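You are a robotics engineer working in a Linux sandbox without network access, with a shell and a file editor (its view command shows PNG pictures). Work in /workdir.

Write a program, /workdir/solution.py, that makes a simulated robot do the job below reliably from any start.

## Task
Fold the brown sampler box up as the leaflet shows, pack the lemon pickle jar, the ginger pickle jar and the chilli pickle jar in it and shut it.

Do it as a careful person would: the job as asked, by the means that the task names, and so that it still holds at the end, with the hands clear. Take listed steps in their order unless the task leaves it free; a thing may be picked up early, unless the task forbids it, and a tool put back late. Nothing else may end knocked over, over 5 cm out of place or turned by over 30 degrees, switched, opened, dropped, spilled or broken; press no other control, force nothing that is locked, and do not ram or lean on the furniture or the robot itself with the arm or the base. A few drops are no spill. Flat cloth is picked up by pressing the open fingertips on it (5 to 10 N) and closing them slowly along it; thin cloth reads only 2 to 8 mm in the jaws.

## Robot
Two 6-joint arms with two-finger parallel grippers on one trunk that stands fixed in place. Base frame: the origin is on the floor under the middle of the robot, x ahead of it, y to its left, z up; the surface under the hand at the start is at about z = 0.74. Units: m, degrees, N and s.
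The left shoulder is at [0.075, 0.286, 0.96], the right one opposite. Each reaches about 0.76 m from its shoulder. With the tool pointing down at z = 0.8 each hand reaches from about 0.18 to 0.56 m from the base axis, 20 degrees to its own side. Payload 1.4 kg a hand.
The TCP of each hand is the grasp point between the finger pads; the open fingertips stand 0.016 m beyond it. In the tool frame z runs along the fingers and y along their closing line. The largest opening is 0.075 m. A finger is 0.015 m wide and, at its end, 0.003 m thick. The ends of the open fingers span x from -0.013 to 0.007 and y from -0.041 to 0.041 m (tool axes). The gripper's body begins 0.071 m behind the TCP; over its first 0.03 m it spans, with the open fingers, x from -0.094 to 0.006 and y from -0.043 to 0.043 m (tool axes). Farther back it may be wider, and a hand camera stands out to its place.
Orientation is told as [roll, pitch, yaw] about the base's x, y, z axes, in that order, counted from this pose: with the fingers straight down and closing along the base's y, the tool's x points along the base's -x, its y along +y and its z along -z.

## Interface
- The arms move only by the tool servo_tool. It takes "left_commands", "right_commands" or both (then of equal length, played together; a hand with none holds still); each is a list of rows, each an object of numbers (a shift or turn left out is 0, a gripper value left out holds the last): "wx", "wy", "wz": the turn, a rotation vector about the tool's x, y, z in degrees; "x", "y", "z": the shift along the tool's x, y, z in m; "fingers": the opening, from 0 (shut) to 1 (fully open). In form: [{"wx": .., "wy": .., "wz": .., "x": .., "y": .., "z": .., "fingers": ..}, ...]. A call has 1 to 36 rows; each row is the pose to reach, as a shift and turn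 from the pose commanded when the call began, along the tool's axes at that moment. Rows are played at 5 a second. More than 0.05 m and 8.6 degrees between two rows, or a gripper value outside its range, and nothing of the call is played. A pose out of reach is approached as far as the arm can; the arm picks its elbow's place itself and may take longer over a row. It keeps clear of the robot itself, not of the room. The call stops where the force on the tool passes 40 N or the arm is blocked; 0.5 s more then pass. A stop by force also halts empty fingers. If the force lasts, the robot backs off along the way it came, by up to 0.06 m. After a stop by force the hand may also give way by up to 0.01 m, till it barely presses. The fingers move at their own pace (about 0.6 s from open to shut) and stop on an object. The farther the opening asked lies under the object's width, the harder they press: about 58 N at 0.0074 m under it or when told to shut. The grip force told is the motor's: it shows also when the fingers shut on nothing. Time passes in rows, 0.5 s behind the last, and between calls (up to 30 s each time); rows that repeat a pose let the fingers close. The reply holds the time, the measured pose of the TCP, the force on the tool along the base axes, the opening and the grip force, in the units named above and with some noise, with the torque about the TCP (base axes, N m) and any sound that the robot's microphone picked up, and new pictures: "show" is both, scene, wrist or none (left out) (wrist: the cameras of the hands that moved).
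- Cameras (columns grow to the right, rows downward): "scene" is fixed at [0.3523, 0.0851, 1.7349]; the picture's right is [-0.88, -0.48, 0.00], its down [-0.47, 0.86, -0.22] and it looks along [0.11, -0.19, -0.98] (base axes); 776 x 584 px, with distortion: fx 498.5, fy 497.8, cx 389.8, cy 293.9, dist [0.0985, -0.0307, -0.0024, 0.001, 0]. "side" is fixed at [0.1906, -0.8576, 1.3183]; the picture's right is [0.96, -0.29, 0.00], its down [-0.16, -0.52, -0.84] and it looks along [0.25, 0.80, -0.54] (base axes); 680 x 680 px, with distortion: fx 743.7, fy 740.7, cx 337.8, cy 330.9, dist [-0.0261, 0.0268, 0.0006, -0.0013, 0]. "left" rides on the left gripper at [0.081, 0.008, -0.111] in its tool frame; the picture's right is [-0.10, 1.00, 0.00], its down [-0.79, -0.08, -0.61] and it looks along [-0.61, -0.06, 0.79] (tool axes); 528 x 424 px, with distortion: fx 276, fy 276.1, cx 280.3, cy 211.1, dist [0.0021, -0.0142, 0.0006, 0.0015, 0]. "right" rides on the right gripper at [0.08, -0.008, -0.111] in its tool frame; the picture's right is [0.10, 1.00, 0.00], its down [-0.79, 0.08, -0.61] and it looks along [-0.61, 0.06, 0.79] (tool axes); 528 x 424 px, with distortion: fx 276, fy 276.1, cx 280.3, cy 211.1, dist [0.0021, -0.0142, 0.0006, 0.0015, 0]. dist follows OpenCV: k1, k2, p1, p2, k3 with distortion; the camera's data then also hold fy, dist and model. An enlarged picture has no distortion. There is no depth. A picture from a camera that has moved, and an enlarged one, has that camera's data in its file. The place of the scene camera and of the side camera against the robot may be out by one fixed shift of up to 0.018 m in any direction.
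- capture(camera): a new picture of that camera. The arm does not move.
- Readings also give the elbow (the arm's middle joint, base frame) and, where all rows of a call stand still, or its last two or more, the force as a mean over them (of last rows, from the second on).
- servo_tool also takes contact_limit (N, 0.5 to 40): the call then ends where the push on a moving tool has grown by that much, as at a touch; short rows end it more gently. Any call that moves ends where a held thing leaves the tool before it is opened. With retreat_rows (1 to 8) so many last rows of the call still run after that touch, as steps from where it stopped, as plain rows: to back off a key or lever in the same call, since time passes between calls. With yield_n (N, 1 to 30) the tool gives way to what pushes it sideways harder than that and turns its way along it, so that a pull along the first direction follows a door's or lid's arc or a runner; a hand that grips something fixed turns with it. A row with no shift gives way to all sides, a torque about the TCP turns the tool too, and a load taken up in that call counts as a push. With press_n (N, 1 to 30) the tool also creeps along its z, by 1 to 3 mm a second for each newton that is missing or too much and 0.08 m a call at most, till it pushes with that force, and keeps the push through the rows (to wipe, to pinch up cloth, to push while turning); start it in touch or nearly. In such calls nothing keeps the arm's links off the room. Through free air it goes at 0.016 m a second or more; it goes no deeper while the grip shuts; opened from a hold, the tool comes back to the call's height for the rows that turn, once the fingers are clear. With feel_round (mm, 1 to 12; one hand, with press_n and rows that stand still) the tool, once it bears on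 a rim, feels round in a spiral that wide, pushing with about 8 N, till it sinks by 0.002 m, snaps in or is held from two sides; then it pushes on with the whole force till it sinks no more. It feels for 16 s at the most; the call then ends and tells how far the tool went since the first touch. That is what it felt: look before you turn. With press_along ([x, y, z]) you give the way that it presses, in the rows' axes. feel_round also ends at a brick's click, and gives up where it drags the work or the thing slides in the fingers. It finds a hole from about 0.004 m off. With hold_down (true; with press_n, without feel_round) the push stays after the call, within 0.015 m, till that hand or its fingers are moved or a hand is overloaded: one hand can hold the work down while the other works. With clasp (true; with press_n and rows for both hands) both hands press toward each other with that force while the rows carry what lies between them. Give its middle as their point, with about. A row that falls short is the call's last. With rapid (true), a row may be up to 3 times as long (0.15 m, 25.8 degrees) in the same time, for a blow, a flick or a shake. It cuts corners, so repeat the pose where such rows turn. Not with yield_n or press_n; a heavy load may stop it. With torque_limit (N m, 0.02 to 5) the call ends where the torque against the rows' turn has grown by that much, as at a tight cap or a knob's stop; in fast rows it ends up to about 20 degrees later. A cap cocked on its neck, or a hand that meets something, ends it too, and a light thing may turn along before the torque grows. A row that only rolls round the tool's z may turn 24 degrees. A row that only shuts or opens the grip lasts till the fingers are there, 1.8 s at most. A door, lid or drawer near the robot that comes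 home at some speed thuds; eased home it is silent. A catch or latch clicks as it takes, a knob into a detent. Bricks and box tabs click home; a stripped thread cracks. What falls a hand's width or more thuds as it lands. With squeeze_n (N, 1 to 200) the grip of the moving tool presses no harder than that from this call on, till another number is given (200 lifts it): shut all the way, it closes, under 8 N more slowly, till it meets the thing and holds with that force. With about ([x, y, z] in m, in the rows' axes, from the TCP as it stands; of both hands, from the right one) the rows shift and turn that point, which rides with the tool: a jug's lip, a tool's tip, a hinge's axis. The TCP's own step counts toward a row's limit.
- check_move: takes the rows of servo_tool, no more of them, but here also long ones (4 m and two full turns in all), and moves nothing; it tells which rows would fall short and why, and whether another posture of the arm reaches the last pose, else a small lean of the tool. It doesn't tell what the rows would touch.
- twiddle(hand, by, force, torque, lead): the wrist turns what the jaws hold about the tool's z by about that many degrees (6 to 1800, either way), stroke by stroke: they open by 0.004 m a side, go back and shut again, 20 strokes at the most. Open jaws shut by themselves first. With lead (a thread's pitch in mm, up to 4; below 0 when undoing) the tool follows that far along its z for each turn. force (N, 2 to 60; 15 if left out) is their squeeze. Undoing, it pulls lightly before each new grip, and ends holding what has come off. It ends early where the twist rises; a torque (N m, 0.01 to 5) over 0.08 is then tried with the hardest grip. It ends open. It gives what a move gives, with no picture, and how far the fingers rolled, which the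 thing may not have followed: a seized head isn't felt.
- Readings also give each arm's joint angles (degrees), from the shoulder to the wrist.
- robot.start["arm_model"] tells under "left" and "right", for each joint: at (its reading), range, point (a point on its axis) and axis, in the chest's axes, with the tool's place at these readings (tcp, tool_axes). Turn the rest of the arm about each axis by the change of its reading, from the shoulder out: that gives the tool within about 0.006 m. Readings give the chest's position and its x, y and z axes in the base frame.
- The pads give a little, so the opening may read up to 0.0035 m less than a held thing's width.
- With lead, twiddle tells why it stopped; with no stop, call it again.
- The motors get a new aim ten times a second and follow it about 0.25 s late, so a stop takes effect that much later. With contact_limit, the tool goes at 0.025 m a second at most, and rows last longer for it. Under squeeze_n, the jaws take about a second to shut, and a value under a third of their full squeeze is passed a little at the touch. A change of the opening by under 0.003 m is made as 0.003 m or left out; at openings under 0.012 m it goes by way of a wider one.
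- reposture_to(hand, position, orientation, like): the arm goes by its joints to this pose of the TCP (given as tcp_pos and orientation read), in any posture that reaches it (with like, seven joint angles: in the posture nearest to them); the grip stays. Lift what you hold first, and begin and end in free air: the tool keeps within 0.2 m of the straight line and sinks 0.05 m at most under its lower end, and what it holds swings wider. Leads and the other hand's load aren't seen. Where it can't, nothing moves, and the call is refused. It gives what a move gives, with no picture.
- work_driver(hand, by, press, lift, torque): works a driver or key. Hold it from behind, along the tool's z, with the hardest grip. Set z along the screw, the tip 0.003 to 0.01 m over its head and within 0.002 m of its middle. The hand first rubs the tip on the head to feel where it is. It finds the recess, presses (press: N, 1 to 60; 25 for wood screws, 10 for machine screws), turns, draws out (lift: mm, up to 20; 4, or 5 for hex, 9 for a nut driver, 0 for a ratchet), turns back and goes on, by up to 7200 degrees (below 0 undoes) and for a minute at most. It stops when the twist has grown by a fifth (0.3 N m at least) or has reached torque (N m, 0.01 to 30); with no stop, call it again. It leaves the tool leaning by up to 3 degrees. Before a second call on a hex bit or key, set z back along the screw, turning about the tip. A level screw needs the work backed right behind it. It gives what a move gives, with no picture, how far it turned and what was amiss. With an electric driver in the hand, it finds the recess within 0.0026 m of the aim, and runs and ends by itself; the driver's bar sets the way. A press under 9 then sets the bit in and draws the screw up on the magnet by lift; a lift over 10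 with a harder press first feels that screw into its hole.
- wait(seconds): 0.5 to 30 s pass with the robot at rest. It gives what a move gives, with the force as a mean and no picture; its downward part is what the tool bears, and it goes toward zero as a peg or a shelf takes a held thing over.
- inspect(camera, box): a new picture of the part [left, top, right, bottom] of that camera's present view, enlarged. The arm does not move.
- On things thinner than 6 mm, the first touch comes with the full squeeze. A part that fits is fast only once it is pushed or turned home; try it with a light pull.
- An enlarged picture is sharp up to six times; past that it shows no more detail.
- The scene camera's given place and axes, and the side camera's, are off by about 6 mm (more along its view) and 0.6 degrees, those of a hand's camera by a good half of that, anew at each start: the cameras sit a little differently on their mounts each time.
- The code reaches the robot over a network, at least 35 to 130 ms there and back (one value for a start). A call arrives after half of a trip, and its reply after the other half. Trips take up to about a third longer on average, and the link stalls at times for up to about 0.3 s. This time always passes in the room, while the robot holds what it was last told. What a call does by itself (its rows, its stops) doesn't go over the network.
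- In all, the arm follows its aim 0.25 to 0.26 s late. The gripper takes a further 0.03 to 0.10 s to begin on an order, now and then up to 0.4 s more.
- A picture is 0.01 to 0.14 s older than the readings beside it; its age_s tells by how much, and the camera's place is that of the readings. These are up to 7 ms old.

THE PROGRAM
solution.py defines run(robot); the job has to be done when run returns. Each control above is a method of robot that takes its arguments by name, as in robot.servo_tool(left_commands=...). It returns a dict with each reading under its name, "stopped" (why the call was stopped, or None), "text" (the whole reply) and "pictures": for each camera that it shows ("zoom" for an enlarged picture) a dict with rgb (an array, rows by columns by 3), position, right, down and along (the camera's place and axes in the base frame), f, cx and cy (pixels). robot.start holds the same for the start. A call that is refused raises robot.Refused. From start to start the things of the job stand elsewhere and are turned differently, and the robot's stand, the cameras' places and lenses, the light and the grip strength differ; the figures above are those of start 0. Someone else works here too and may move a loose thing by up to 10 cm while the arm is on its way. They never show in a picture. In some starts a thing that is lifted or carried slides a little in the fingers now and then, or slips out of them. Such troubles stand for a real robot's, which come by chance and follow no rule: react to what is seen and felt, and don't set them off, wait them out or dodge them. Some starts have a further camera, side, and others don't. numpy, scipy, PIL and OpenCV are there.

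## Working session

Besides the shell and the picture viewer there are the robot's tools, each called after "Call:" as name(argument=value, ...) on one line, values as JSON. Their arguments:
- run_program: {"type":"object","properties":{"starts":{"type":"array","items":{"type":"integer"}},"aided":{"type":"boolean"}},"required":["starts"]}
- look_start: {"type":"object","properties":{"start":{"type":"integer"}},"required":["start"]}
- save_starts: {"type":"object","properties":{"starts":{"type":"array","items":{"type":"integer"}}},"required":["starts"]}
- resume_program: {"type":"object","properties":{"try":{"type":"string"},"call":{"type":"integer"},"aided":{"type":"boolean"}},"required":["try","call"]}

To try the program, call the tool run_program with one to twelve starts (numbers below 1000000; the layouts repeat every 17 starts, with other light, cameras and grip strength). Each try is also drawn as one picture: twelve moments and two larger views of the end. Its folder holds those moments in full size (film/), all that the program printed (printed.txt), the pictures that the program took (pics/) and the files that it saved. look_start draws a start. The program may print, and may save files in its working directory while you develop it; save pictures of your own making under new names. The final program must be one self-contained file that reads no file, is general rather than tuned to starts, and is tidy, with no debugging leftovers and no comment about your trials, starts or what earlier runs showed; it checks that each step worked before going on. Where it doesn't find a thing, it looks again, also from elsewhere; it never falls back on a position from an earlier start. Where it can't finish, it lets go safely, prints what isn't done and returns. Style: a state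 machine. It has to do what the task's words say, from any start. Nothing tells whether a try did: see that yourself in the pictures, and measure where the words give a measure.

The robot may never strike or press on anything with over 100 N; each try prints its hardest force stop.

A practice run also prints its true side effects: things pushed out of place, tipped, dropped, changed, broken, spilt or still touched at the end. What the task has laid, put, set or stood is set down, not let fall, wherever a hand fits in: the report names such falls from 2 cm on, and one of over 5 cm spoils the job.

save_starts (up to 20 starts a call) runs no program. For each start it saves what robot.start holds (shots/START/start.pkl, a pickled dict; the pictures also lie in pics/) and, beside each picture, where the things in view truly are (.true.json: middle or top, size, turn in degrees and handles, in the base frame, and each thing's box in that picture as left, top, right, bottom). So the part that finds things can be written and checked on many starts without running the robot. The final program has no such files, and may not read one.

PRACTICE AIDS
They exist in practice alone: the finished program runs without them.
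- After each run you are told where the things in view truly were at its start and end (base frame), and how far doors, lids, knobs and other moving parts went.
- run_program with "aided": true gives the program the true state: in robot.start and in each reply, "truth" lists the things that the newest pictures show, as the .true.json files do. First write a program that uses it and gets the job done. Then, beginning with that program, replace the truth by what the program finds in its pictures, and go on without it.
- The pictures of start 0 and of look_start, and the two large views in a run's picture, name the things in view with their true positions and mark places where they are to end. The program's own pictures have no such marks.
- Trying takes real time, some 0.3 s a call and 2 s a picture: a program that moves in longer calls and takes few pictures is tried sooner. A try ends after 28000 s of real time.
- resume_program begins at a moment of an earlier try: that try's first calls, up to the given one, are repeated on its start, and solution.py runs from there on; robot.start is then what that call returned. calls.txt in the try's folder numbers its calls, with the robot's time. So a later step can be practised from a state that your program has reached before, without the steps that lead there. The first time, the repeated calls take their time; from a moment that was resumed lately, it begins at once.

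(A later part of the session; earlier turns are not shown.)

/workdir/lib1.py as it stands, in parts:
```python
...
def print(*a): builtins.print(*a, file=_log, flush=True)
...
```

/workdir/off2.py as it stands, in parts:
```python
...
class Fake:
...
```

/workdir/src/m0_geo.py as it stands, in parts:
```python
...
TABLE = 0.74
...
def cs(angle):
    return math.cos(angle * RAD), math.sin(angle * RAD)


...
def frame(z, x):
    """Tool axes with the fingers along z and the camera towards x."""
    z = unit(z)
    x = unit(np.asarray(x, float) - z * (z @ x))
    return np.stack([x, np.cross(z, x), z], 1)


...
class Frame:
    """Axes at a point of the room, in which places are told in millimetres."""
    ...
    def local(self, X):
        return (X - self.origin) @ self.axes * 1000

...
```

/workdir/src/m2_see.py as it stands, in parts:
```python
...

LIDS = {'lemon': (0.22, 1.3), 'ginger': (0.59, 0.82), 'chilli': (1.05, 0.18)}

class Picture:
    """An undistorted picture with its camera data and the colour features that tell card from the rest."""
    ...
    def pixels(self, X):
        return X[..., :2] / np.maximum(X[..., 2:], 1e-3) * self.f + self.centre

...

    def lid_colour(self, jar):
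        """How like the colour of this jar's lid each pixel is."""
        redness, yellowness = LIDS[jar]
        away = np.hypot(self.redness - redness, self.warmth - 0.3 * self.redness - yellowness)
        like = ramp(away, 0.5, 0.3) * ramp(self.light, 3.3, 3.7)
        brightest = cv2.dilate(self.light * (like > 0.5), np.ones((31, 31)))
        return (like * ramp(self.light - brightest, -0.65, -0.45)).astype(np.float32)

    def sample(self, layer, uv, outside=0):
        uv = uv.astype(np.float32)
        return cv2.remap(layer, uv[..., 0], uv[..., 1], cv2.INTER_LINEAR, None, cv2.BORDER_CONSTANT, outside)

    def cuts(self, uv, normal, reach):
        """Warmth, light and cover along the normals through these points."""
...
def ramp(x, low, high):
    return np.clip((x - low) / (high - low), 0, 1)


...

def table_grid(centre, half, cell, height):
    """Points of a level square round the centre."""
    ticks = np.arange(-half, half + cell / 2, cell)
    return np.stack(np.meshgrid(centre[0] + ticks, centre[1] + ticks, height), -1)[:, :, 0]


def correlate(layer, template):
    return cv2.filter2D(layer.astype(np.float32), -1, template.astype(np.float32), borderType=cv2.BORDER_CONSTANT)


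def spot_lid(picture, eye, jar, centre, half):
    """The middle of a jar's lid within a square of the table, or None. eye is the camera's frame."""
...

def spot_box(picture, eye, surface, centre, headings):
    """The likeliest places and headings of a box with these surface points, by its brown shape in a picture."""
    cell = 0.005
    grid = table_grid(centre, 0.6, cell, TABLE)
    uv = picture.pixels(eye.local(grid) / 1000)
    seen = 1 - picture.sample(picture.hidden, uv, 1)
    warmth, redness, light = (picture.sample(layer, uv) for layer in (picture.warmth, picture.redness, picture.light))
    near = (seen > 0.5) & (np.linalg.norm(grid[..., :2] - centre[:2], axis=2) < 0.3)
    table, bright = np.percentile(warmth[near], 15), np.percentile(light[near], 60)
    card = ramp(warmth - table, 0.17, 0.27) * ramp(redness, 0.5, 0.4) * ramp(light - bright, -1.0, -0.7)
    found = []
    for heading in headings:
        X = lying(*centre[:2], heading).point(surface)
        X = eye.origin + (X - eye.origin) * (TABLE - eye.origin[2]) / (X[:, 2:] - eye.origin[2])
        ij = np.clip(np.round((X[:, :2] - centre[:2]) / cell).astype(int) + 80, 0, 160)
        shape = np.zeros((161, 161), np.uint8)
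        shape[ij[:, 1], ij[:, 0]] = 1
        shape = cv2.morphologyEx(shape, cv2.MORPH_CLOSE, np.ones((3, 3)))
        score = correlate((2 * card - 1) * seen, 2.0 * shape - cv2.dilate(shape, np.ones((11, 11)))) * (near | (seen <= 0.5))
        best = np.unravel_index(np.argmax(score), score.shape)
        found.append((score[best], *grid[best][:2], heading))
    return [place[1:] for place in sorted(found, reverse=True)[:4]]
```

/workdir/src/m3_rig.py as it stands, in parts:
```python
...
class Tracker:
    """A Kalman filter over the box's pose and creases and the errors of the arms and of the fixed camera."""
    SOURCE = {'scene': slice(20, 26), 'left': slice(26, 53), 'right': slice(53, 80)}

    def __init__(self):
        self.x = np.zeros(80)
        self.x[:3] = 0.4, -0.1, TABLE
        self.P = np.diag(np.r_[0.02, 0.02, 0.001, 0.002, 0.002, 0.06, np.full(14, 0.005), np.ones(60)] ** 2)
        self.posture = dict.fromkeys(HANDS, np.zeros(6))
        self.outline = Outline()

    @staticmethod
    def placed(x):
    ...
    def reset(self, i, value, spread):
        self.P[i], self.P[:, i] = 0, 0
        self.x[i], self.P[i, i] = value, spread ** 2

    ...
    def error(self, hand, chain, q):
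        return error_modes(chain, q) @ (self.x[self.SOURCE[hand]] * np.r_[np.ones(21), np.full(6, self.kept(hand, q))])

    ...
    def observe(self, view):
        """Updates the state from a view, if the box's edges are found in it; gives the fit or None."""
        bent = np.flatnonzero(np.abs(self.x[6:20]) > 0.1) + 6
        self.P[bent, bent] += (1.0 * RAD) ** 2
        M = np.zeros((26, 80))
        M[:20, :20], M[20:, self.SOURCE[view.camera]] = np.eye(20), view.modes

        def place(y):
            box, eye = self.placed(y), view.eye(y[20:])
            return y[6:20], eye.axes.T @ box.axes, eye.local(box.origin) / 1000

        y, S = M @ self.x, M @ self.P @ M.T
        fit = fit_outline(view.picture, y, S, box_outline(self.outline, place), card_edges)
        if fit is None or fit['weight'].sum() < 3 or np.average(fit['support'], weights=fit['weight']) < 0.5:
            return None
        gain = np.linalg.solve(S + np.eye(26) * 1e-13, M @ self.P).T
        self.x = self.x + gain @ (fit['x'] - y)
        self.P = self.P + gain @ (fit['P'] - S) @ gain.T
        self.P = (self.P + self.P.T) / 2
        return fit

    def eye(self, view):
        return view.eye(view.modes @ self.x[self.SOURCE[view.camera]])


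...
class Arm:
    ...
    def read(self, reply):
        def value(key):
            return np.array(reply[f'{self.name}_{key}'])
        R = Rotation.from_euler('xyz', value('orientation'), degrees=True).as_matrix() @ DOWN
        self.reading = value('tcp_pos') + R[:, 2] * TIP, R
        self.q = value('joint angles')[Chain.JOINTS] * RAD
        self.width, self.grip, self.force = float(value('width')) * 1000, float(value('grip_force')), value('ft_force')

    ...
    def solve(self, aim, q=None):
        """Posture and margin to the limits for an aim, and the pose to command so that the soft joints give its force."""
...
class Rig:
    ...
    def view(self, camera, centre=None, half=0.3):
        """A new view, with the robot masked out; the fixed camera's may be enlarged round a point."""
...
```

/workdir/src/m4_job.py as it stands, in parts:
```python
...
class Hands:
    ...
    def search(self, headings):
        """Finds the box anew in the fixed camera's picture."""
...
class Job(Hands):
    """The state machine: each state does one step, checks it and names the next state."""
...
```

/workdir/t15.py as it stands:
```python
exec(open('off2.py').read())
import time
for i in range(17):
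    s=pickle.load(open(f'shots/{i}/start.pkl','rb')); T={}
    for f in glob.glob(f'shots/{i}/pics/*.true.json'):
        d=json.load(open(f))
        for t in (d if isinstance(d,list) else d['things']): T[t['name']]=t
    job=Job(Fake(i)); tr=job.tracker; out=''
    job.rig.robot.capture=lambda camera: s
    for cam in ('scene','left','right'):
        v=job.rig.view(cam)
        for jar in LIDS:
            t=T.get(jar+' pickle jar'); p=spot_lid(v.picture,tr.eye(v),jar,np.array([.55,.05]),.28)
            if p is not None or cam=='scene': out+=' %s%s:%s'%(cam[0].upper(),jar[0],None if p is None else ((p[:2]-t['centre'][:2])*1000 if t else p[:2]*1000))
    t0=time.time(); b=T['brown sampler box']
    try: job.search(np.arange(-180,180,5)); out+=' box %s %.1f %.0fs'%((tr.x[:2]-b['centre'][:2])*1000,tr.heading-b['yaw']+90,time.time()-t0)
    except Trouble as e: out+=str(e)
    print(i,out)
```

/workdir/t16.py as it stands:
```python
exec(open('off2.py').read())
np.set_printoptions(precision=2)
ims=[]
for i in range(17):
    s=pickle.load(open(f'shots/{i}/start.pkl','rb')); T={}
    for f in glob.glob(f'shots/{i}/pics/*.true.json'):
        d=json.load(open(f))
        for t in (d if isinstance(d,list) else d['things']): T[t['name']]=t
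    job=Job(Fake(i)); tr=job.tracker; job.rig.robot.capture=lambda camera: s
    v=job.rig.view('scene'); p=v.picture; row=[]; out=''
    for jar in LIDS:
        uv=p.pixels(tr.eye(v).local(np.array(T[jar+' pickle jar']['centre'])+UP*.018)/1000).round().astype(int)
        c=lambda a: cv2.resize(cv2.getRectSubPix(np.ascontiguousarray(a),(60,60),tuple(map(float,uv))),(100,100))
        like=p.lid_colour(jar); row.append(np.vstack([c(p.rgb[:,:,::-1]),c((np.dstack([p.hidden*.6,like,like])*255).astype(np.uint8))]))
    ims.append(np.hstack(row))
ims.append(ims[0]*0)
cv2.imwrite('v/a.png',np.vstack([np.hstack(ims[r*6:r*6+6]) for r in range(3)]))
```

View /workdir/v/a.png

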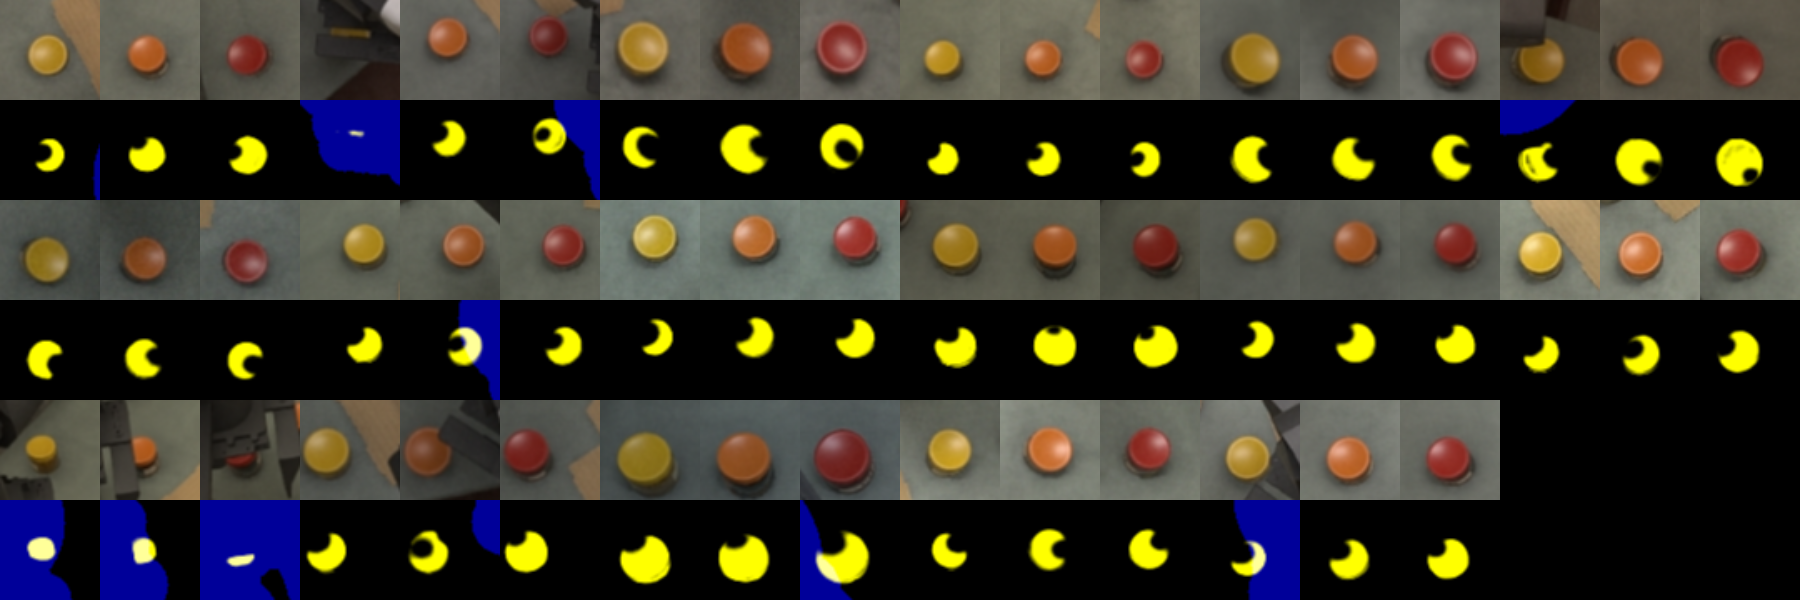

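```bash
cd /workdir; python3 - <<'E'
s=open('src/m2_see.py').read()
a=s.index("    def lid_colour"); b=s.index("    def sample")
s=s[:a]+'''    def lid_colour(self, jar):
        """How like the colour of this jar's lid each pixel is. Gloss pales a lid, but leaves its hue."""
        redness, yellowness = LIDS[jar]
        away = np.hypot(self.redness - redness, self.warmth - 0.3 * self.redness - yellowness)
        like = ramp(away, 0.5, 0.3) * ramp(self.light, 3.3, 3.7)
        like *= ramp(self.light - cv2.dilate(self.light * (like > 0.5), np.ones((31, 31))), -0.65, -0.45)
        r, g, b = cv2.GaussianBlur(self.rgb.astype(np.float32), (0, 0), 0.7).transpose(2, 0, 1)
        hue, share = (g - b) / np.maximum(r - b, 1), cv2.blur(like, (51, 51)) + 1e-4
        lid_hue, lid_chroma, lid_light = (cv2.blur(layer * like, (51, 51)) / share for layer in (hue, r - b, self.light))
        gloss = ramp(np.abs(hue - lid_hue), 0.14, 0.09) * ramp((r - b) / (lid_chroma + 1), 0.35, 0.5) * ramp(self.light - lid_light, 0, 0.1)
        return np.maximum(like, gloss * ramp(share, 0.01, 0.03))

'''+s[b:]
open('src/m2_see.py','w').write(s)
E
python3 t16.py; python3 t15.py | cut -c1-150
```

```text
0  Sl:[1. 6.] Sg:[0. 7.] Sc:[1. 7.] Ll:[-9.  4.] Lg:[-177.  194.] Lc:[-11.  -1.] Rl:[-1.  9.] Rg:[ 6. 11.] Rc:[-1. 26.] box [-0.  6.] 0.6 2s
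1  Sl:None Sg:[  5. -15.] Sc:[  4. -17.] Ll:[ 3. -7.] Lg:[ 15. -10.] Lc:[ 9. -8.] Rg:[-207.   73.] Rc:[-9.  7.] box [  9. -21.] 0.2 2s
2  Sl:[-3. -5.] Sg:[-2. -4.] Sc:[-4. -6.] Ll:[-16.  13.] Lg:[-12.  11.] Rc:[13. -3.] box [ 2. -1.] 0.4 2s
3  Sl:[ 8. 12.] Sg:[ 7. 11.] Sc:[ 6. 11.] Ll:[-46.  38.] Lg:[-26.  28.] box [ 9. 12.] 0.8 2s
4  Sl:[9. 0.] Sg:[9. 2.] Sc:[6. 2.] Lg:[ 2. 11.] Lc:[ 4. 12.] Rg:[-0.  6.] box [ 8. 11.] 0.0 2s
5  Sl:[  6. -13.] Sg:[  4. -14.] Sc:[  6. -15.] Ll:[ 6. -4.] Lg:[-127.  122.] box [ 5. -9.] -0.0 2s
6  Sl:[ 6. -9.] Sg:[ 4. -9.] Sc:[  6. -10.] Ll:[-57.  30.] Lg:[-25.  21.] box [ 9. -8.] 0.4 2s
7  Sl:[-12. -11.] Sg:[-10.  -8.] Sc:[-11. -10.] Lg:[ 0. -3.] Lc:[ 0. -6.] box [-14. -10.] -0.2 2s
8  Sl:[ -3. -15.] Sg:[ -2. -15.] Sc:[ -3. -15.] Ll:[-10.  -3.] Rl:[10.  1.] Rg:[-93.  68.] Rc:[-3. -6.] box [ 5. -1.] 1.3 2s
9  Sl:[ 2. -6.] Sg:[ 3. -7.] Sc:[ 3. -6.] Ll:[-38.  29.] Lg:[-65.  48.] Rl:[11. 13.] Rg:[12.  5.] Rc:[16. 19.] box [ 4. -2.] 0.3 2s
10  Sl:[  0. -12.] Sg:[ -1. -10.] Sc:[-1. -9.] Ll:[-39.  20.] Lg:[-37.  27.] box [ 4. -7.] 0.6 2s
11  Sl:[10.  4.] Sg:[9. 4.] Sc:[12.  3.] box [7. 8.] -0.6 2s
12  Sl:None Sg:None Sc:None Lg:[-1. -8.] Lc:[-6. -7.] box [-0. 18.] -0.2 3s
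13  Sl:[19. 13.] Sg:[18. 13.] Sc:[20. 13.] Ll:[ 19. -17.] Lg:[  9. -13.] box [26. 13.] 0.2 3s
14  Sl:[-4.  8.] Sg:[-3.  9.] Sc:[-1.  9.] Ll:[ 19. -21.] Lc:[13. -7.] Rg:[ -7. -18.] Rc:[  0. -16.] box [ 8. 10.] -0.4 3s
15  Sl:[ 0. -0.] Sg:[1. 1.] Sc:[-0.  2.] Ll:[-5.  2.] Lg:[-16.   0.] Lc:[-1.  1.] Rl:[11. 14.] Rg:[-165.  112.] box [ 2. -2.] 1.0 2s
16  Sl:[-2.  6.] Sg:[-3.  8.] Sc:[-3.  7.] Ll:[-0. -3.] Lg:[1. 2.] Lc:[5. 7.] Rl:[76. 84.] Rg:[-41.  74.] box [11. 35.] 0.4 3s
```

View /workdir/v/a.png

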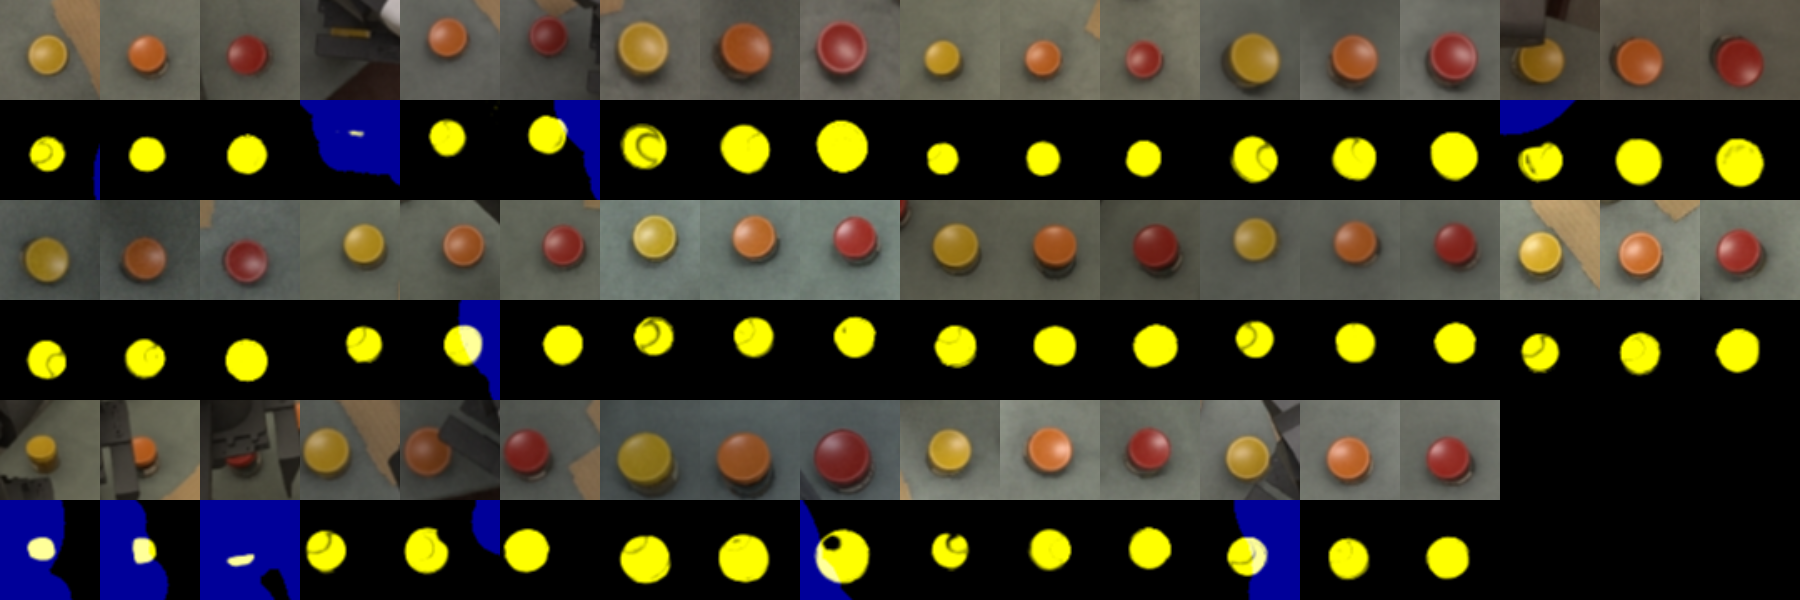

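```bash
cd /workdir; python3 - <<'E'
s=open('src/m2_see.py').read()
s=s.replace("LIDS = {'lemon': (0.22, 1.3), 'ginger': (0.59, 0.82), 'chilli': (1.05, 0.18)}","LIDS = {'lemon': (0.22, 1.3, 0.75), 'ginger': (0.59, 0.82, 0.38), 'chilli': (1.05, 0.18, 0.05)}")
a=s.index("    def lid_colour"); b=s.index("    def sample")
s=s[:a]+'''    def lid_colour(self, jar):
        """How like the colour of this jar's lid each pixel is. Gloss pales a lid, but leaves its hue."""
        redness, yellowness, true_hue = LIDS[jar]
        r, g, b = cv2.GaussianBlur(self.rgb.astype(np.float32), (0, 0), 0.7).transpose(2, 0, 1)
        hue = (g - b) / np.maximum(r - b, 1)
        away = np.hypot(self.redness - redness, self.warmth - 0.3 * self.redness - yellowness)
        like = ramp(away, 0.55, 0.35) * ramp(self.light, 3.3, 3.7) * ramp(np.abs(hue - true_hue), 0.19, 0.14)
        like *= ramp(self.light - cv2.dilate(self.light * (like > 0.5), np.ones((31, 31))), -0.65, -0.45)
        share = cv2.blur(like, (51, 51)) + 1e-4
        lid_hue, lid_chroma, lid_light = (cv2.blur(layer * like, (51, 51)) / share for layer in (hue, r - b, self.light))
        gloss = ramp(np.abs(hue - lid_hue), 0.14, 0.09) * ramp((r - b) / (lid_chroma + 1), 0.35, 0.5) * ramp(self.light - lid_light, 0, 0.1)
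        return np.maximum(like, gloss * ramp(share, 0.01, 0.03))

'''+s[b:]
open('src/m2_see.py','w').write(s)
E
python3 t15.py | cut -c1-150; cat > t16.py <<'E'
exec(open('off2.py').read())
ims=[]
for i,cam in ((0,'left'),(16,'right'),(9,'left'),(12,'left')):
    s=pickle.load(open(f'shots/{i}/start.pkl','rb')); p=Picture(s['pictures'][cam])
    ims.append(np.vstack([p.rgb[:,:,::-1],(np.dstack([p.lid_colour(j) for j in LIDS])*255).astype(np.uint8)]))
cv2.imwrite('v/a.png',cv2.resize(np.hstack(ims),None,fx=.75,fy=.75))
E
python3 t16.py
```

```text
0  Sl:[1. 6.] Sg:[1. 7.] Sc:[1. 7.] Ll:[-9.  4.] Lc:[-11.  -1.] Rl:[-1.  9.] Rg:[ 6. 11.] Rc:[-1. 26.] box [-0.  6.] 0.6 2s
1  Sl:None Sg:[  4. -15.] Sc:[  4. -17.] Ll:[ 3. -7.] Lg:[ 15. -10.] Lc:[ 9. -8.] Rc:[-9.  7.] box [  9. -21.] 0.2 2s
2  Sl:[-3. -5.] Sg:[-3. -4.] Sc:[-4. -6.] Ll:[-16.  13.] Lg:[-12.  11.] Rc:[13. -3.] box [ 2. -1.] 0.4 2s
3  Sl:[ 8. 12.] Sg:[ 7. 11.] Sc:[ 6. 11.] Ll:[-46.  38.] Lg:[-26.  28.] box [ 9. 12.] 0.8 2s
4  Sl:[ 9. -0.] Sg:[8. 2.] Sc:[6. 2.] Lg:[ 2. 11.] Lc:[ 4. 12.] Rg:[-0.  6.] box [ 8. 11.] 0.0 2s
5  Sl:[  6. -13.] Sg:[  5. -14.] Sc:[  6. -15.] Ll:[ 6. -4.] Lg:[16.  3.] box [ 5. -9.] -0.0 2s
6  Sl:[ 6. -9.] Sg:[ 4. -9.] Sc:[  6. -10.] Ll:[-57.  30.] Lg:[-25.  21.] box [ 9. -8.] 0.4 2s
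7  Sl:[-12. -11.] Sg:[-11.  -8.] Sc:[-11. -10.] Lg:[ 0. -3.] Lc:[ 0. -6.] box [-14. -10.] -0.2 2s
8  Sl:[ -3. -15.] Sg:[ -2. -14.] Sc:[ -3. -15.] Ll:[-10.  -3.] Rl:[10.  1.] Rc:[-3. -6.] box [ 5. -1.] 1.3 2s
9  Sl:[ 2. -6.] Sg:[ 3. -7.] Sc:[ 3. -6.] Ll:[-38.  29.] Lg:[-65.  48.] Rl:[11. 13.] Rg:[12.  5.] Rc:[16. 19.] box [ 4. -2.] 0.3 2s
10  Sl:[ -0. -12.] Sg:[ -1. -10.] Sc:[-1. -9.] Ll:[-39.  20.] Lg:[-37.  27.] box [ 4. -7.] 0.6 2s
11  Sl:[10.  4.] Sg:[9. 5.] Sc:[12.  3.] Lg:[-214.  165.] box [7. 8.] -0.6 2s
12  Sl:None Sg:None Sc:None Lg:[-1. -7.] Lc:[-6. -7.] box [-0. 18.] -0.2 2s
13  Sl:[19. 14.] Sg:[18. 14.] Sc:[20. 13.] Ll:[ 19. -17.] Lg:[  9. -13.] box [26. 13.] 0.2 3s
14  Sl:[-4.  8.] Sg:[-3.  9.] Sc:[-1.  9.] Ll:[ 19. -21.] Lc:[13. -7.] Rg:[ -7. -18.] Rc:[  0. -16.] box [ 8. 10.] -0.4 2s
15  Sl:[ 0. -0.] Sg:[1. 1.] Sc:[-0.  1.] Ll:[-5.  2.] Lg:[-15.  -0.] Lc:[-1.  1.] Rl:[11. 14.] box [ 2. -2.] 1.0 2s
16  Sl:[-2.  6.] Sg:[-3.  8.] Sc:[-3.  7.] Ll:[-0. -3.] Lg:[2. 2.] Lc:[5. 7.] Rl:[76. 84.] box [11. 35.] 0.4 2s
```

View /workdir/v/a.png

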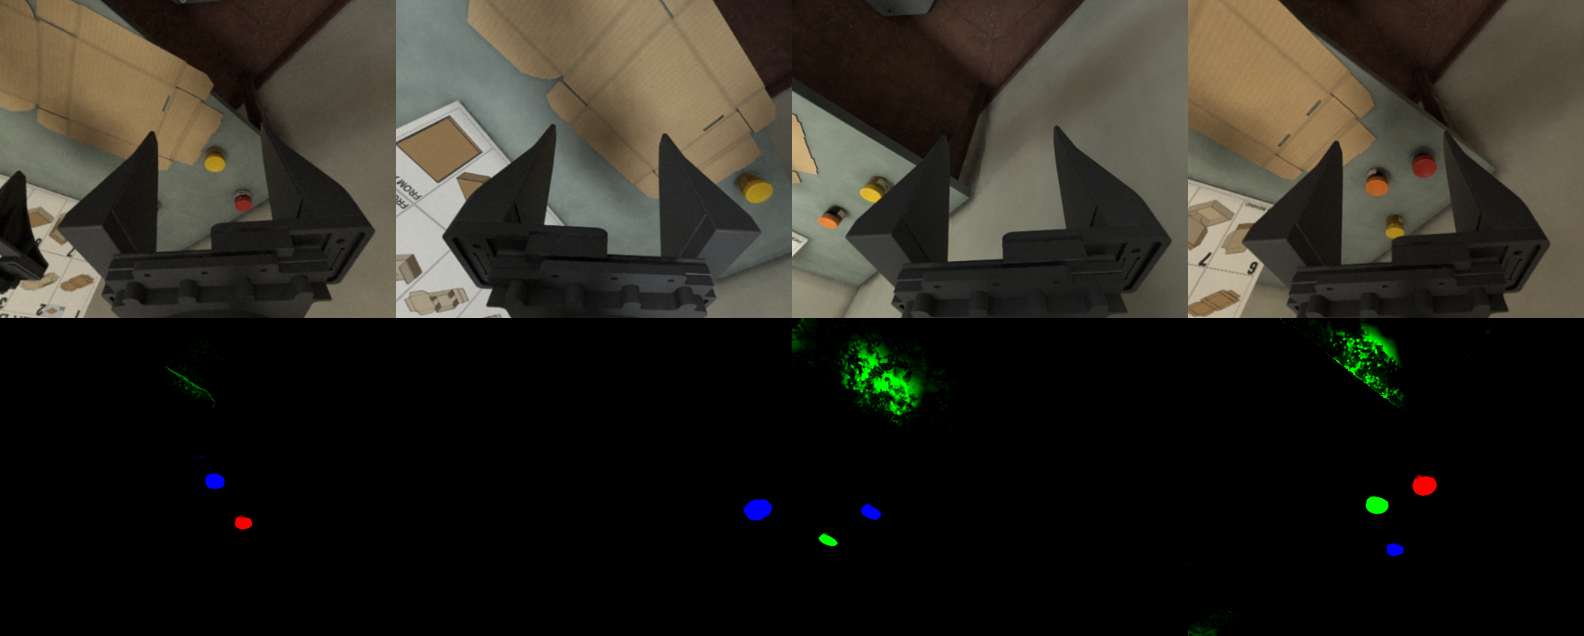

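```bash
cd /workdir; sed -i 's/like = ramp(away, 0.55, 0.35) \* ramp(self.light, 3.3, 3.7)/like = ramp(away, 0.55, 0.35) * ramp(r - b, 45, 60)/' src/m2_see.py; python3 t15.py | cut -c1-150 | egrep "^(1|11|16|12|5|7) "; cat > t16.py <<'E'
exec(open('off2.py').read())
np.set_printoptions(precision=3)
s=pickle.load(open(f'shots/16/start.pkl','rb')); p=Picture(s['pictures']['right']); print(s['right_joint angles'],s['right_tcp_pos'],s['right_orientation'],p.position)
print(p.pixels(Frame(p.position,p.axes).local(np.array([.45,.16,.777]))/1000), np.argwhere(p.lid_colour('lemon')>.5).mean(0))
job=Job(Fake(16)); job.rig.robot.capture=lambda camera: s; v=job.rig.view('right'); print(job.arms['right'].mount, job.arms['right'].nominal)
E
python3 t16.py
```

```text
1  Sl:None Sg:[  4. -15.] Sc:[  4. -18.] Ll:[ 3. -7.] Lg:[ 15. -10.] Lc:[ 9. -8.] Rc:[-8.  7.] box [  9. -21.] 0.2 3s
5  Sl:[  6. -13.] Sg:[  5. -14.] Sc:[  6. -15.] Ll:[ 6. -4.] Lg:[16.  3.] box [ 5. -9.] -0.0 2s
7  Sl:[-12. -11.] Sg:[-11.  -8.] Sc:[-11. -10.] Lg:[ 0. -3.] Lc:[ 0. -6.] box [-14. -10.] -0.2 2s
11  Sl:[10.  4.] Sg:[9. 5.] Sc:[12.  3.] box [7. 8.] -0.6 2s
12  Sl:None Sg:None Sc:None Lg:[-1. -7.] Lc:[-6. -7.] box [-0. 18.] -0.2 2s
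16  Sl:[-2.  6.] Sg:[-3.  8.] Sc:[-3.  7.] Ll:[-0. -3.] Lg:[2. 2.] Lc:[5. 7.] Rl:[76. 84.] box [11. 35.] 0.4 2s
[33.8, 20.7, 0.0, 86.4, 72.4, 89.5, 33.7] [0.32, -0.0949, 0.9515] [0.6, -0.1, 0.1] [ 0.24  -0.104  1.062]
[457.697 216.947] [254.961 482.015]
(array([ 0.079, -0.01 , -0.126]), array([[ 0.094, -0.787, -0.61 ],
       [ 0.996,  0.072,  0.061],
       [-0.004, -0.613,  0.79 ]]), np.float64(1.0)) (array([ 0.079, -0.008, -0.127]), array([[ 0.096, -0.787, -0.61 ],
       [ 0.995,  0.075,  0.06 ],
       [-0.001, -0.613,  0.79 ]]))
```

```bash
cd /workdir; cat > t16.py <<'E'
exec(open('off2.py').read())
for i in range(17):
    s=pickle.load(open(f'shots/{i}/start.pkl','rb')); T={}
    for f in glob.glob(f'shots/{i}/pics/*.true.json'):
        d=json.load(open(f))
        for t in (d if isinstance(d,list) else d['things']): T[t['name']]=t
    job=Job(Fake(i)); tr=job.tracker; out=''; b=T['brown sampler box']
    job.rig.robot.capture=lambda camera: s
    job.search(np.arange(-180,180,5))
    for cam in ('scene','left','right','scene'):
        f=tr.observe(job.rig.view(cam)); out+=' | '+('none' if f is None else 'w%4.1f s%.2f z%3.0f'%(f['weight'].sum(),np.average(f['support'],weights=f['weight']),f['surprise']))
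        if cam!='scene': a=job.arms[cam]; out+=' %s'%np.degrees(tr.error(cam,a.chain,a.q)[3:])
    print(i,out,(tr.x[:2]-b['centre'][:2])*1000,'%.1f'%(tr.heading-b['yaw']+90))
E
python3 t16.py
```

```text
0  | w19.0 s0.66 z  0 | w44.6 s0.61 z  4 [-1. -2.  2.] | w50.4 s0.52 z  1 [-0.  0. -1.] | w19.7 s0.66 z  0 [4. 6.] 0.2
1  | w20.3 s0.65 z  0 | w39.2 s0.61 z  4 [1. 0. 1.] | w47.6 s0.57 z  2 [-2. -1. -1.] | w20.2 s0.65 z  0 [ 5. -9.] 0.2
2  | w47.5 s0.67 z  0 | w46.3 s0.61 z  2 [-1. -1. -0.] | w41.2 s0.54 z  4 [-2. -1.  3.] | w47.7 s0.67 z  0 [4. 3.] 0.2
3  | w25.2 s0.58 z  0 | w24.1 s0.68 z  5 [-3. -2. -1.] | w41.0 s0.65 z  3 [ 2. -2.  0.] | w25.2 s0.58 z  0 [10.  9.] 0.8
4  | w42.6 s0.69 z  1 | w38.9 s0.66 z  2 [-1.  0. -1.] | w51.8 s0.59 z  5 [-2. -3.  2.] | w42.4 s0.69 z  0 [7. 7.] 0.3
5  | w28.8 s0.73 z  0 | w20.7 s0.67 z  0 [-1.  0. -1.] | w49.6 s0.58 z  6 [-2.  3. -1.] | w27.0 s0.72 z  0 [-0. -1.] 0.1
6  | w29.9 s0.72 z  0 | w35.2 s0.67 z  5 [-3. -3.  1.] | w21.2 s0.65 z  6 [-2. -2. -3.] | w29.7 s0.72 z  0 [ 7. -2.] 0.5
7  | w25.6 s0.60 z  0 | w35.3 s0.67 z  2 [-1.  1.  1.] | w39.7 s0.56 z  7 [-1.  1. -5.] | w25.5 s0.60 z  0 [-7. -6.] -0.1
8  | w20.5 s0.67 z  0 | w19.0 s0.63 z  9 [-2. -0.  5.] | w45.8 s0.52 z  1 [-0. -0.  2.] | w20.4 s0.67 z  0 [ 3. -1.] 0.6
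9  | w31.3 s0.69 z  0 | w 4.5 s0.91 z  5 [-3. -1.  2.] | w52.2 s0.56 z  1 [-1. -0.  0.] | w31.4 s0.69 z  0 [ 3. -2.] 0.2
10  | w27.9 s0.69 z  0 | w23.8 s0.62 z  7 [ 0. -2. -4.] | w45.9 s0.70 z  2 [-2. -2. -1.] | w27.7 s0.69 z  0 [ 4. -0.] 0.9
11  | w37.7 s0.63 z  0 | w16.1 s0.57 z  3 [-2.  1.  0.] | w45.3 s0.66 z  3 [-1. -0. -2.] | w37.2 s0.64 z  0 [3. 8.] -0.3
12  | w27.6 s0.62 z  0 | w19.1 s0.63 z  4 [ 2. -0. -1.] | w35.6 s0.52 z  3 [ 3. -0. -2.] | w27.5 s0.62 z  0 [-1. 12.] -0.2
13  | w35.2 s0.62 z  0 | w24.1 s0.69 z  8 [2. 1. 2.] | w32.5 s0.72 z  6 [-2. -1. -1.] | w32.6 s0.65 z  0 [9. 8.] 0.1
14  | w47.0 s0.65 z  1 | w26.1 s0.65 z  5 [1. 2. 1.] | w46.6 s0.56 z  3 [ 0. -1.  2.] | w45.6 s0.66 z  0 [2. 3.] -0.6
15  | w24.5 s0.81 z  0 | w31.0 s0.56 z  2 [-1. -1.  2.] | w49.2 s0.61 z  2 [-1.  0.  2.] | w24.5 s0.81 z  0 [3. 2.] 0.6
16  | w15.1 s0.69 z  0 | w29.2 s0.58 z  6 [ 3. -0. -1.] | w49.8 s0.57 z 29 [-4.  7.  2.] | w14.1 s0.69 z  0 [-2. 20.] -0.1
```

```bash
cd /workdir; python3 - <<'E'
s=open('src/m2_see.py').read()
a=s.index("def table_grid"); b=s.index("def spot_box")
s=s[:a]+'''def spot_lid(picture, eye, jar):
    """The middle of a jar's lid and how well its patch of colour fits, or None. eye is the camera's frame."""
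    mask = cv2.morphologyEx((picture.lid_colour(jar) > 0.5).astype(np.uint8), cv2.MORPH_CLOSE, np.ones((3, 3)))
    rim = np.array([(22 * cs(a)[0], 22 * cs(a)[1], z) for a in range(0, 360, 15) for z in (-3.5, 3.5)]) / 1000
    best = None
    for contour in cv2.findContours(mask, cv2.RETR_EXTERNAL, cv2.CHAIN_APPROX_NONE)[0]:
        hull = cv2.convexHull(contour).astype(np.float32)
        m = cv2.moments(hull)
        if m['m00'] < 40:
            continue
        ray = eye.axes @ np.r_[(np.array([m['m10'], m['m01']]) / m['m00'] - picture.centre) / picture.f, 1]
        place = eye.origin + ray * (LID_HEIGHT - eye.origin[2]) / min(ray[2], -0.05)
        if place[0] - place[1] < 0.15 or np.linalg.norm(place[:2] - (0.5, 0)) > 0.45:
            continue
        model = cv2.convexHull(picture.pixels(eye.local(place + rim) / 1000).astype(np.float32))
        common = cv2.intersectConvexConvex(hull, model)[0]
        fit = common / (m['m00'] + cv2.contourArea(model) - common) * (cv2.contourArea(contour) / m['m00']) ** 0.5
        if fit > (best[1] if best else 0.5):
            best = place, fit
    return best


'''+s[b:]
s=s.replace("    grid = table_grid(centre, 0.6, cell, TABLE)\n","    ticks = np.arange(-120, 121) * cell\n    grid = np.stack(np.meshgrid(centre[0] + ticks, centre[1] + ticks, TABLE), -1)[:, :, 0]\n")
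s=s.replace("        score = correlate((2 * card - 1) * seen, 2.0 * shape - cv2.dilate(shape, np.ones((11, 11)))) * (near | (seen <= 0.5))","        template = 2.0 * shape - cv2.dilate(shape, np.ones((11, 11)))\n        score = cv2.filter2D((2 * card - 1) * seen, -1, template, borderType=cv2.BORDER_CONSTANT) * (near | (seen <= 0.5))")
s=s.replace("'chilli': (1.05, 0.18, 0.05)}\n","'chilli': (1.05, 0.18, 0.05)}\nLID_HEIGHT = TABLE + 0.0365\n")
open('src/m2_see.py','w').write(s)

s=open('src/m3_rig.py').read()
s=s.replace('''"""A Kalman filter over the box's pose and creases and the errors of the arms and of the fixed camera."""''','''"""A Kalman filter over the box's pose and creases, the errors of the arms and the fixed camera, and the jars."""''')
s=s.replace("""'right': slice(53, 80)}
""","""'right': slice(53, 80)}
    JAR = {jar: 80 + 2 * i for i, jar in enumerate(LIDS)}
""")
s=s.replace("self.x = np.zeros(80)","self.x = np.zeros(86)").replace("np.full(14, 0.005), np.ones(60)]","np.full(14, 0.005), np.ones(66)]").replace("np.zeros((26, 80))","np.zeros((26, len(self.x)))")
s=s.replace('''    def eye(self, view):
        return view.eye(view.modes''','''    def jar(self, jar):
        return np.r_[self.x[self.JAR[jar]:][:2], TABLE]

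    def put_jar(self, jar, place, spread):
        for k in (0, 1):
            self.reset(self.JAR[jar] + k, place[k], spread / 1000)

    def sight(self, view, jar):
        """Updates the state from where a view shows a jar's lid; tells whether it does."""
        found = spot_lid(view.picture, self.eye(view), jar)
        if found is None:
            return False
        seen, i = self.eye(view).local(found[0]), self.JAR[jar]

        def miss(x):
            X = view.eye(view.modes @ x[self.SOURCE[view.camera]]).local((x[i], x[i + 1], LID_HEIGHT))
            return X[:2] * seen[2] / X[2] - seen[:2]

        for moved in (np.linalg.norm(found[0][:2] - self.x[i:i + 2]) > 0.15, True):
            if moved:
                self.put_jar(jar, found[0], 100)
            error = miss(self.x)
            H = np.array([miss(self.x + d) - error for d in np.eye(len(self.x)) * 1e-5]).T / 1e-5
            S = H @ self.P @ H.T + np.eye(2) * (1.2 + 25 * max(0.88 - found[1], 0)) ** 2
            if error @ np.linalg.solve(S, error) < 14:
                break
        gain = np.linalg.solve(S, H @ self.P).T
        self.x, self.P = self.x - gain @ error, self.P - gain @ S @ gain.T
        return True

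    def eye(self, view):
        return view.eye(view.modes''')
s=s.replace('''        if fit is None or fit['weight'].sum() < 3 or np.average(fit['support'], weights=fit['weight']) < 0.5:
            return None
''','''        if fit is None or fit['weight'].sum() < 3:
            return None
        fit['weight'] *= np.where(fit['tags'][:, 1], 0.25, 1)
        if np.average(fit['support'], weights=fit['weight']) < 0.5:
            return None
''')
open('src/m3_rig.py','w').write(s)
E
cat > t15.py <<'E'
exec(open('off2.py').read())
for i in range(17):
    s=pickle.load(open(f'shots/{i}/start.pkl','rb')); T={}
    for f in glob.glob(f'shots/{i}/pics/*.true.json'):
        d=json.load(open(f))
        for t in (d if isinstance(d,list) else d['things']): T[t['name']]=t
    job=Job(Fake(i)); tr=job.tracker; out=''; b=T['brown sampler box']
    job.rig.robot.capture=lambda camera: s
    job.search(np.arange(-180,180,5))
    for cam in ('scene','left','right'):
        v=job.rig.view(cam); f=tr.observe(v); out+=' | '+('none' if f is None else 's%.2f'%np.average(f['support'],weights=f['weight']))
        for jar in LIDS:
            p=spot_lid(v.picture,tr.eye(v),jar)
            if p: out+=' %s%.2f'%(jar[0],p[1]); tr.sight(v,jar)
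    print(i,out,(tr.x[:2]-b['centre'][:2])*1000,*[(tr.jar(j)[:2]-T[j+' pickle jar']['centre'][:2])*1000 for j in LIDS])
E
python3 t15.py
```

```text
0  | s0.81 l0.71 g0.86 c0.92 | s0.79 l0.80 c0.89 | s0.74 l0.87 g0.89 [3. 5.] [2. 4.] [4. 5.] [6. 5.]
1  | s0.81 g0.81 c0.85 | s0.79 l0.84 g0.86 c0.89 | s0.78 c0.89 [ 4. -8.] [ -4. -10.] [ 3. -7.] [ 1. -8.]
2  | s0.84 l0.70 g0.87 c0.91 | s0.80 l0.76 g0.84 | s0.75 c0.85 [1. 2.] [ 1. -1.] [ 3. -1.] [-0. -1.]
3  | s0.77 l0.78 g0.85 c0.87 | s0.85 l0.76 g0.87 | s0.82 l0.80 [9. 9.] [ 6. 13.] [ 7. 10.] [ 6. 10.]
4  | s0.85 l0.80 g0.83 c0.90 | s0.83 l0.70 g0.85 c0.87 | s0.80 g0.84 [7. 6.] [5. 5.] [4. 5.] [5. 4.]
5  | s0.86 l0.75 g0.92 c0.91 | s0.87 l0.61 g0.92 c0.82 | s0.79 l0.79 c0.54 [-3. -1.] [-2. -3.] [-2. -4.] [-2. -4.]
6  | s0.87 l0.73 g0.81 c0.89 | s0.84 l0.71 g0.84 | s0.85 g0.88 [ 9. -2.] [3. 2.] [ 5. -0.] [6. 0.]
7  | s0.74 l0.77 g0.86 c0.87 | s0.83 g0.84 c0.83 | s0.76 g0.90 [-7. -5.] [-9. -5.] [-9. -5.] [-8. -5.]
8  | s0.79 l0.74 g0.83 c0.89 | s0.83 l0.80 g0.84 | s0.75 l0.85 c0.90 [ 3. -1.] [ 1. -2.] [ 3. -3.] [ 2. -2.]
9  | s0.84 l0.82 g0.90 c0.88 | s0.92 l0.70 g0.70 | s0.76 l0.87 g0.81 c0.77 [ 3. -4.] [-0. -4.] [ 3. -5.] [ 3. -4.]
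10  | s0.84 l0.72 g0.87 c0.90 | s0.79 l0.77 g0.81 c0.81 | s0.86 c0.81 [ 4. -1.] [ 0. -0.] [1. 0.] [3. 0.]
11  | s0.75 l0.76 g0.83 c0.92 | s0.68 | s0.82 [5. 9.] [4. 8.] [3. 8.] [5. 8.]
12  | s0.76 l0.82 g0.64 | s0.83 l0.83 g0.89 c0.90 | s0.69 g0.85 c0.78 [-1. 12.] [3. 9.] [3. 8.] [ 3. 12.]
13  | s0.77 l0.74 g0.76 c0.90 | s0.85 l0.81 g0.62 c0.85 | s0.88 g0.86 c0.86 [8. 7.] [7. 5.] [5. 5.] [8. 5.]
14  | s0.81 l0.82 g0.85 c0.86 | s0.82 l0.81 c0.53 | s0.75 g0.83 c0.83 [1. 1.] [ 1. -2.] [-0. -1.] [ 1. -1.]
15  | s0.93 l0.67 g0.83 c0.90 | s0.75 l0.80 g0.83 c0.89 | s0.81 l0.90 c0.89 [2. 0.] [0. 1.] [2. 0.] [2. 2.]
16  | s0.78 l0.75 g0.83 c0.90 | s0.78 l0.83 g0.87 c0.90 | s0.78 l0.88 [-5. 19.] [-8. 18.] [-6. 17.] [-5. 17.]
```

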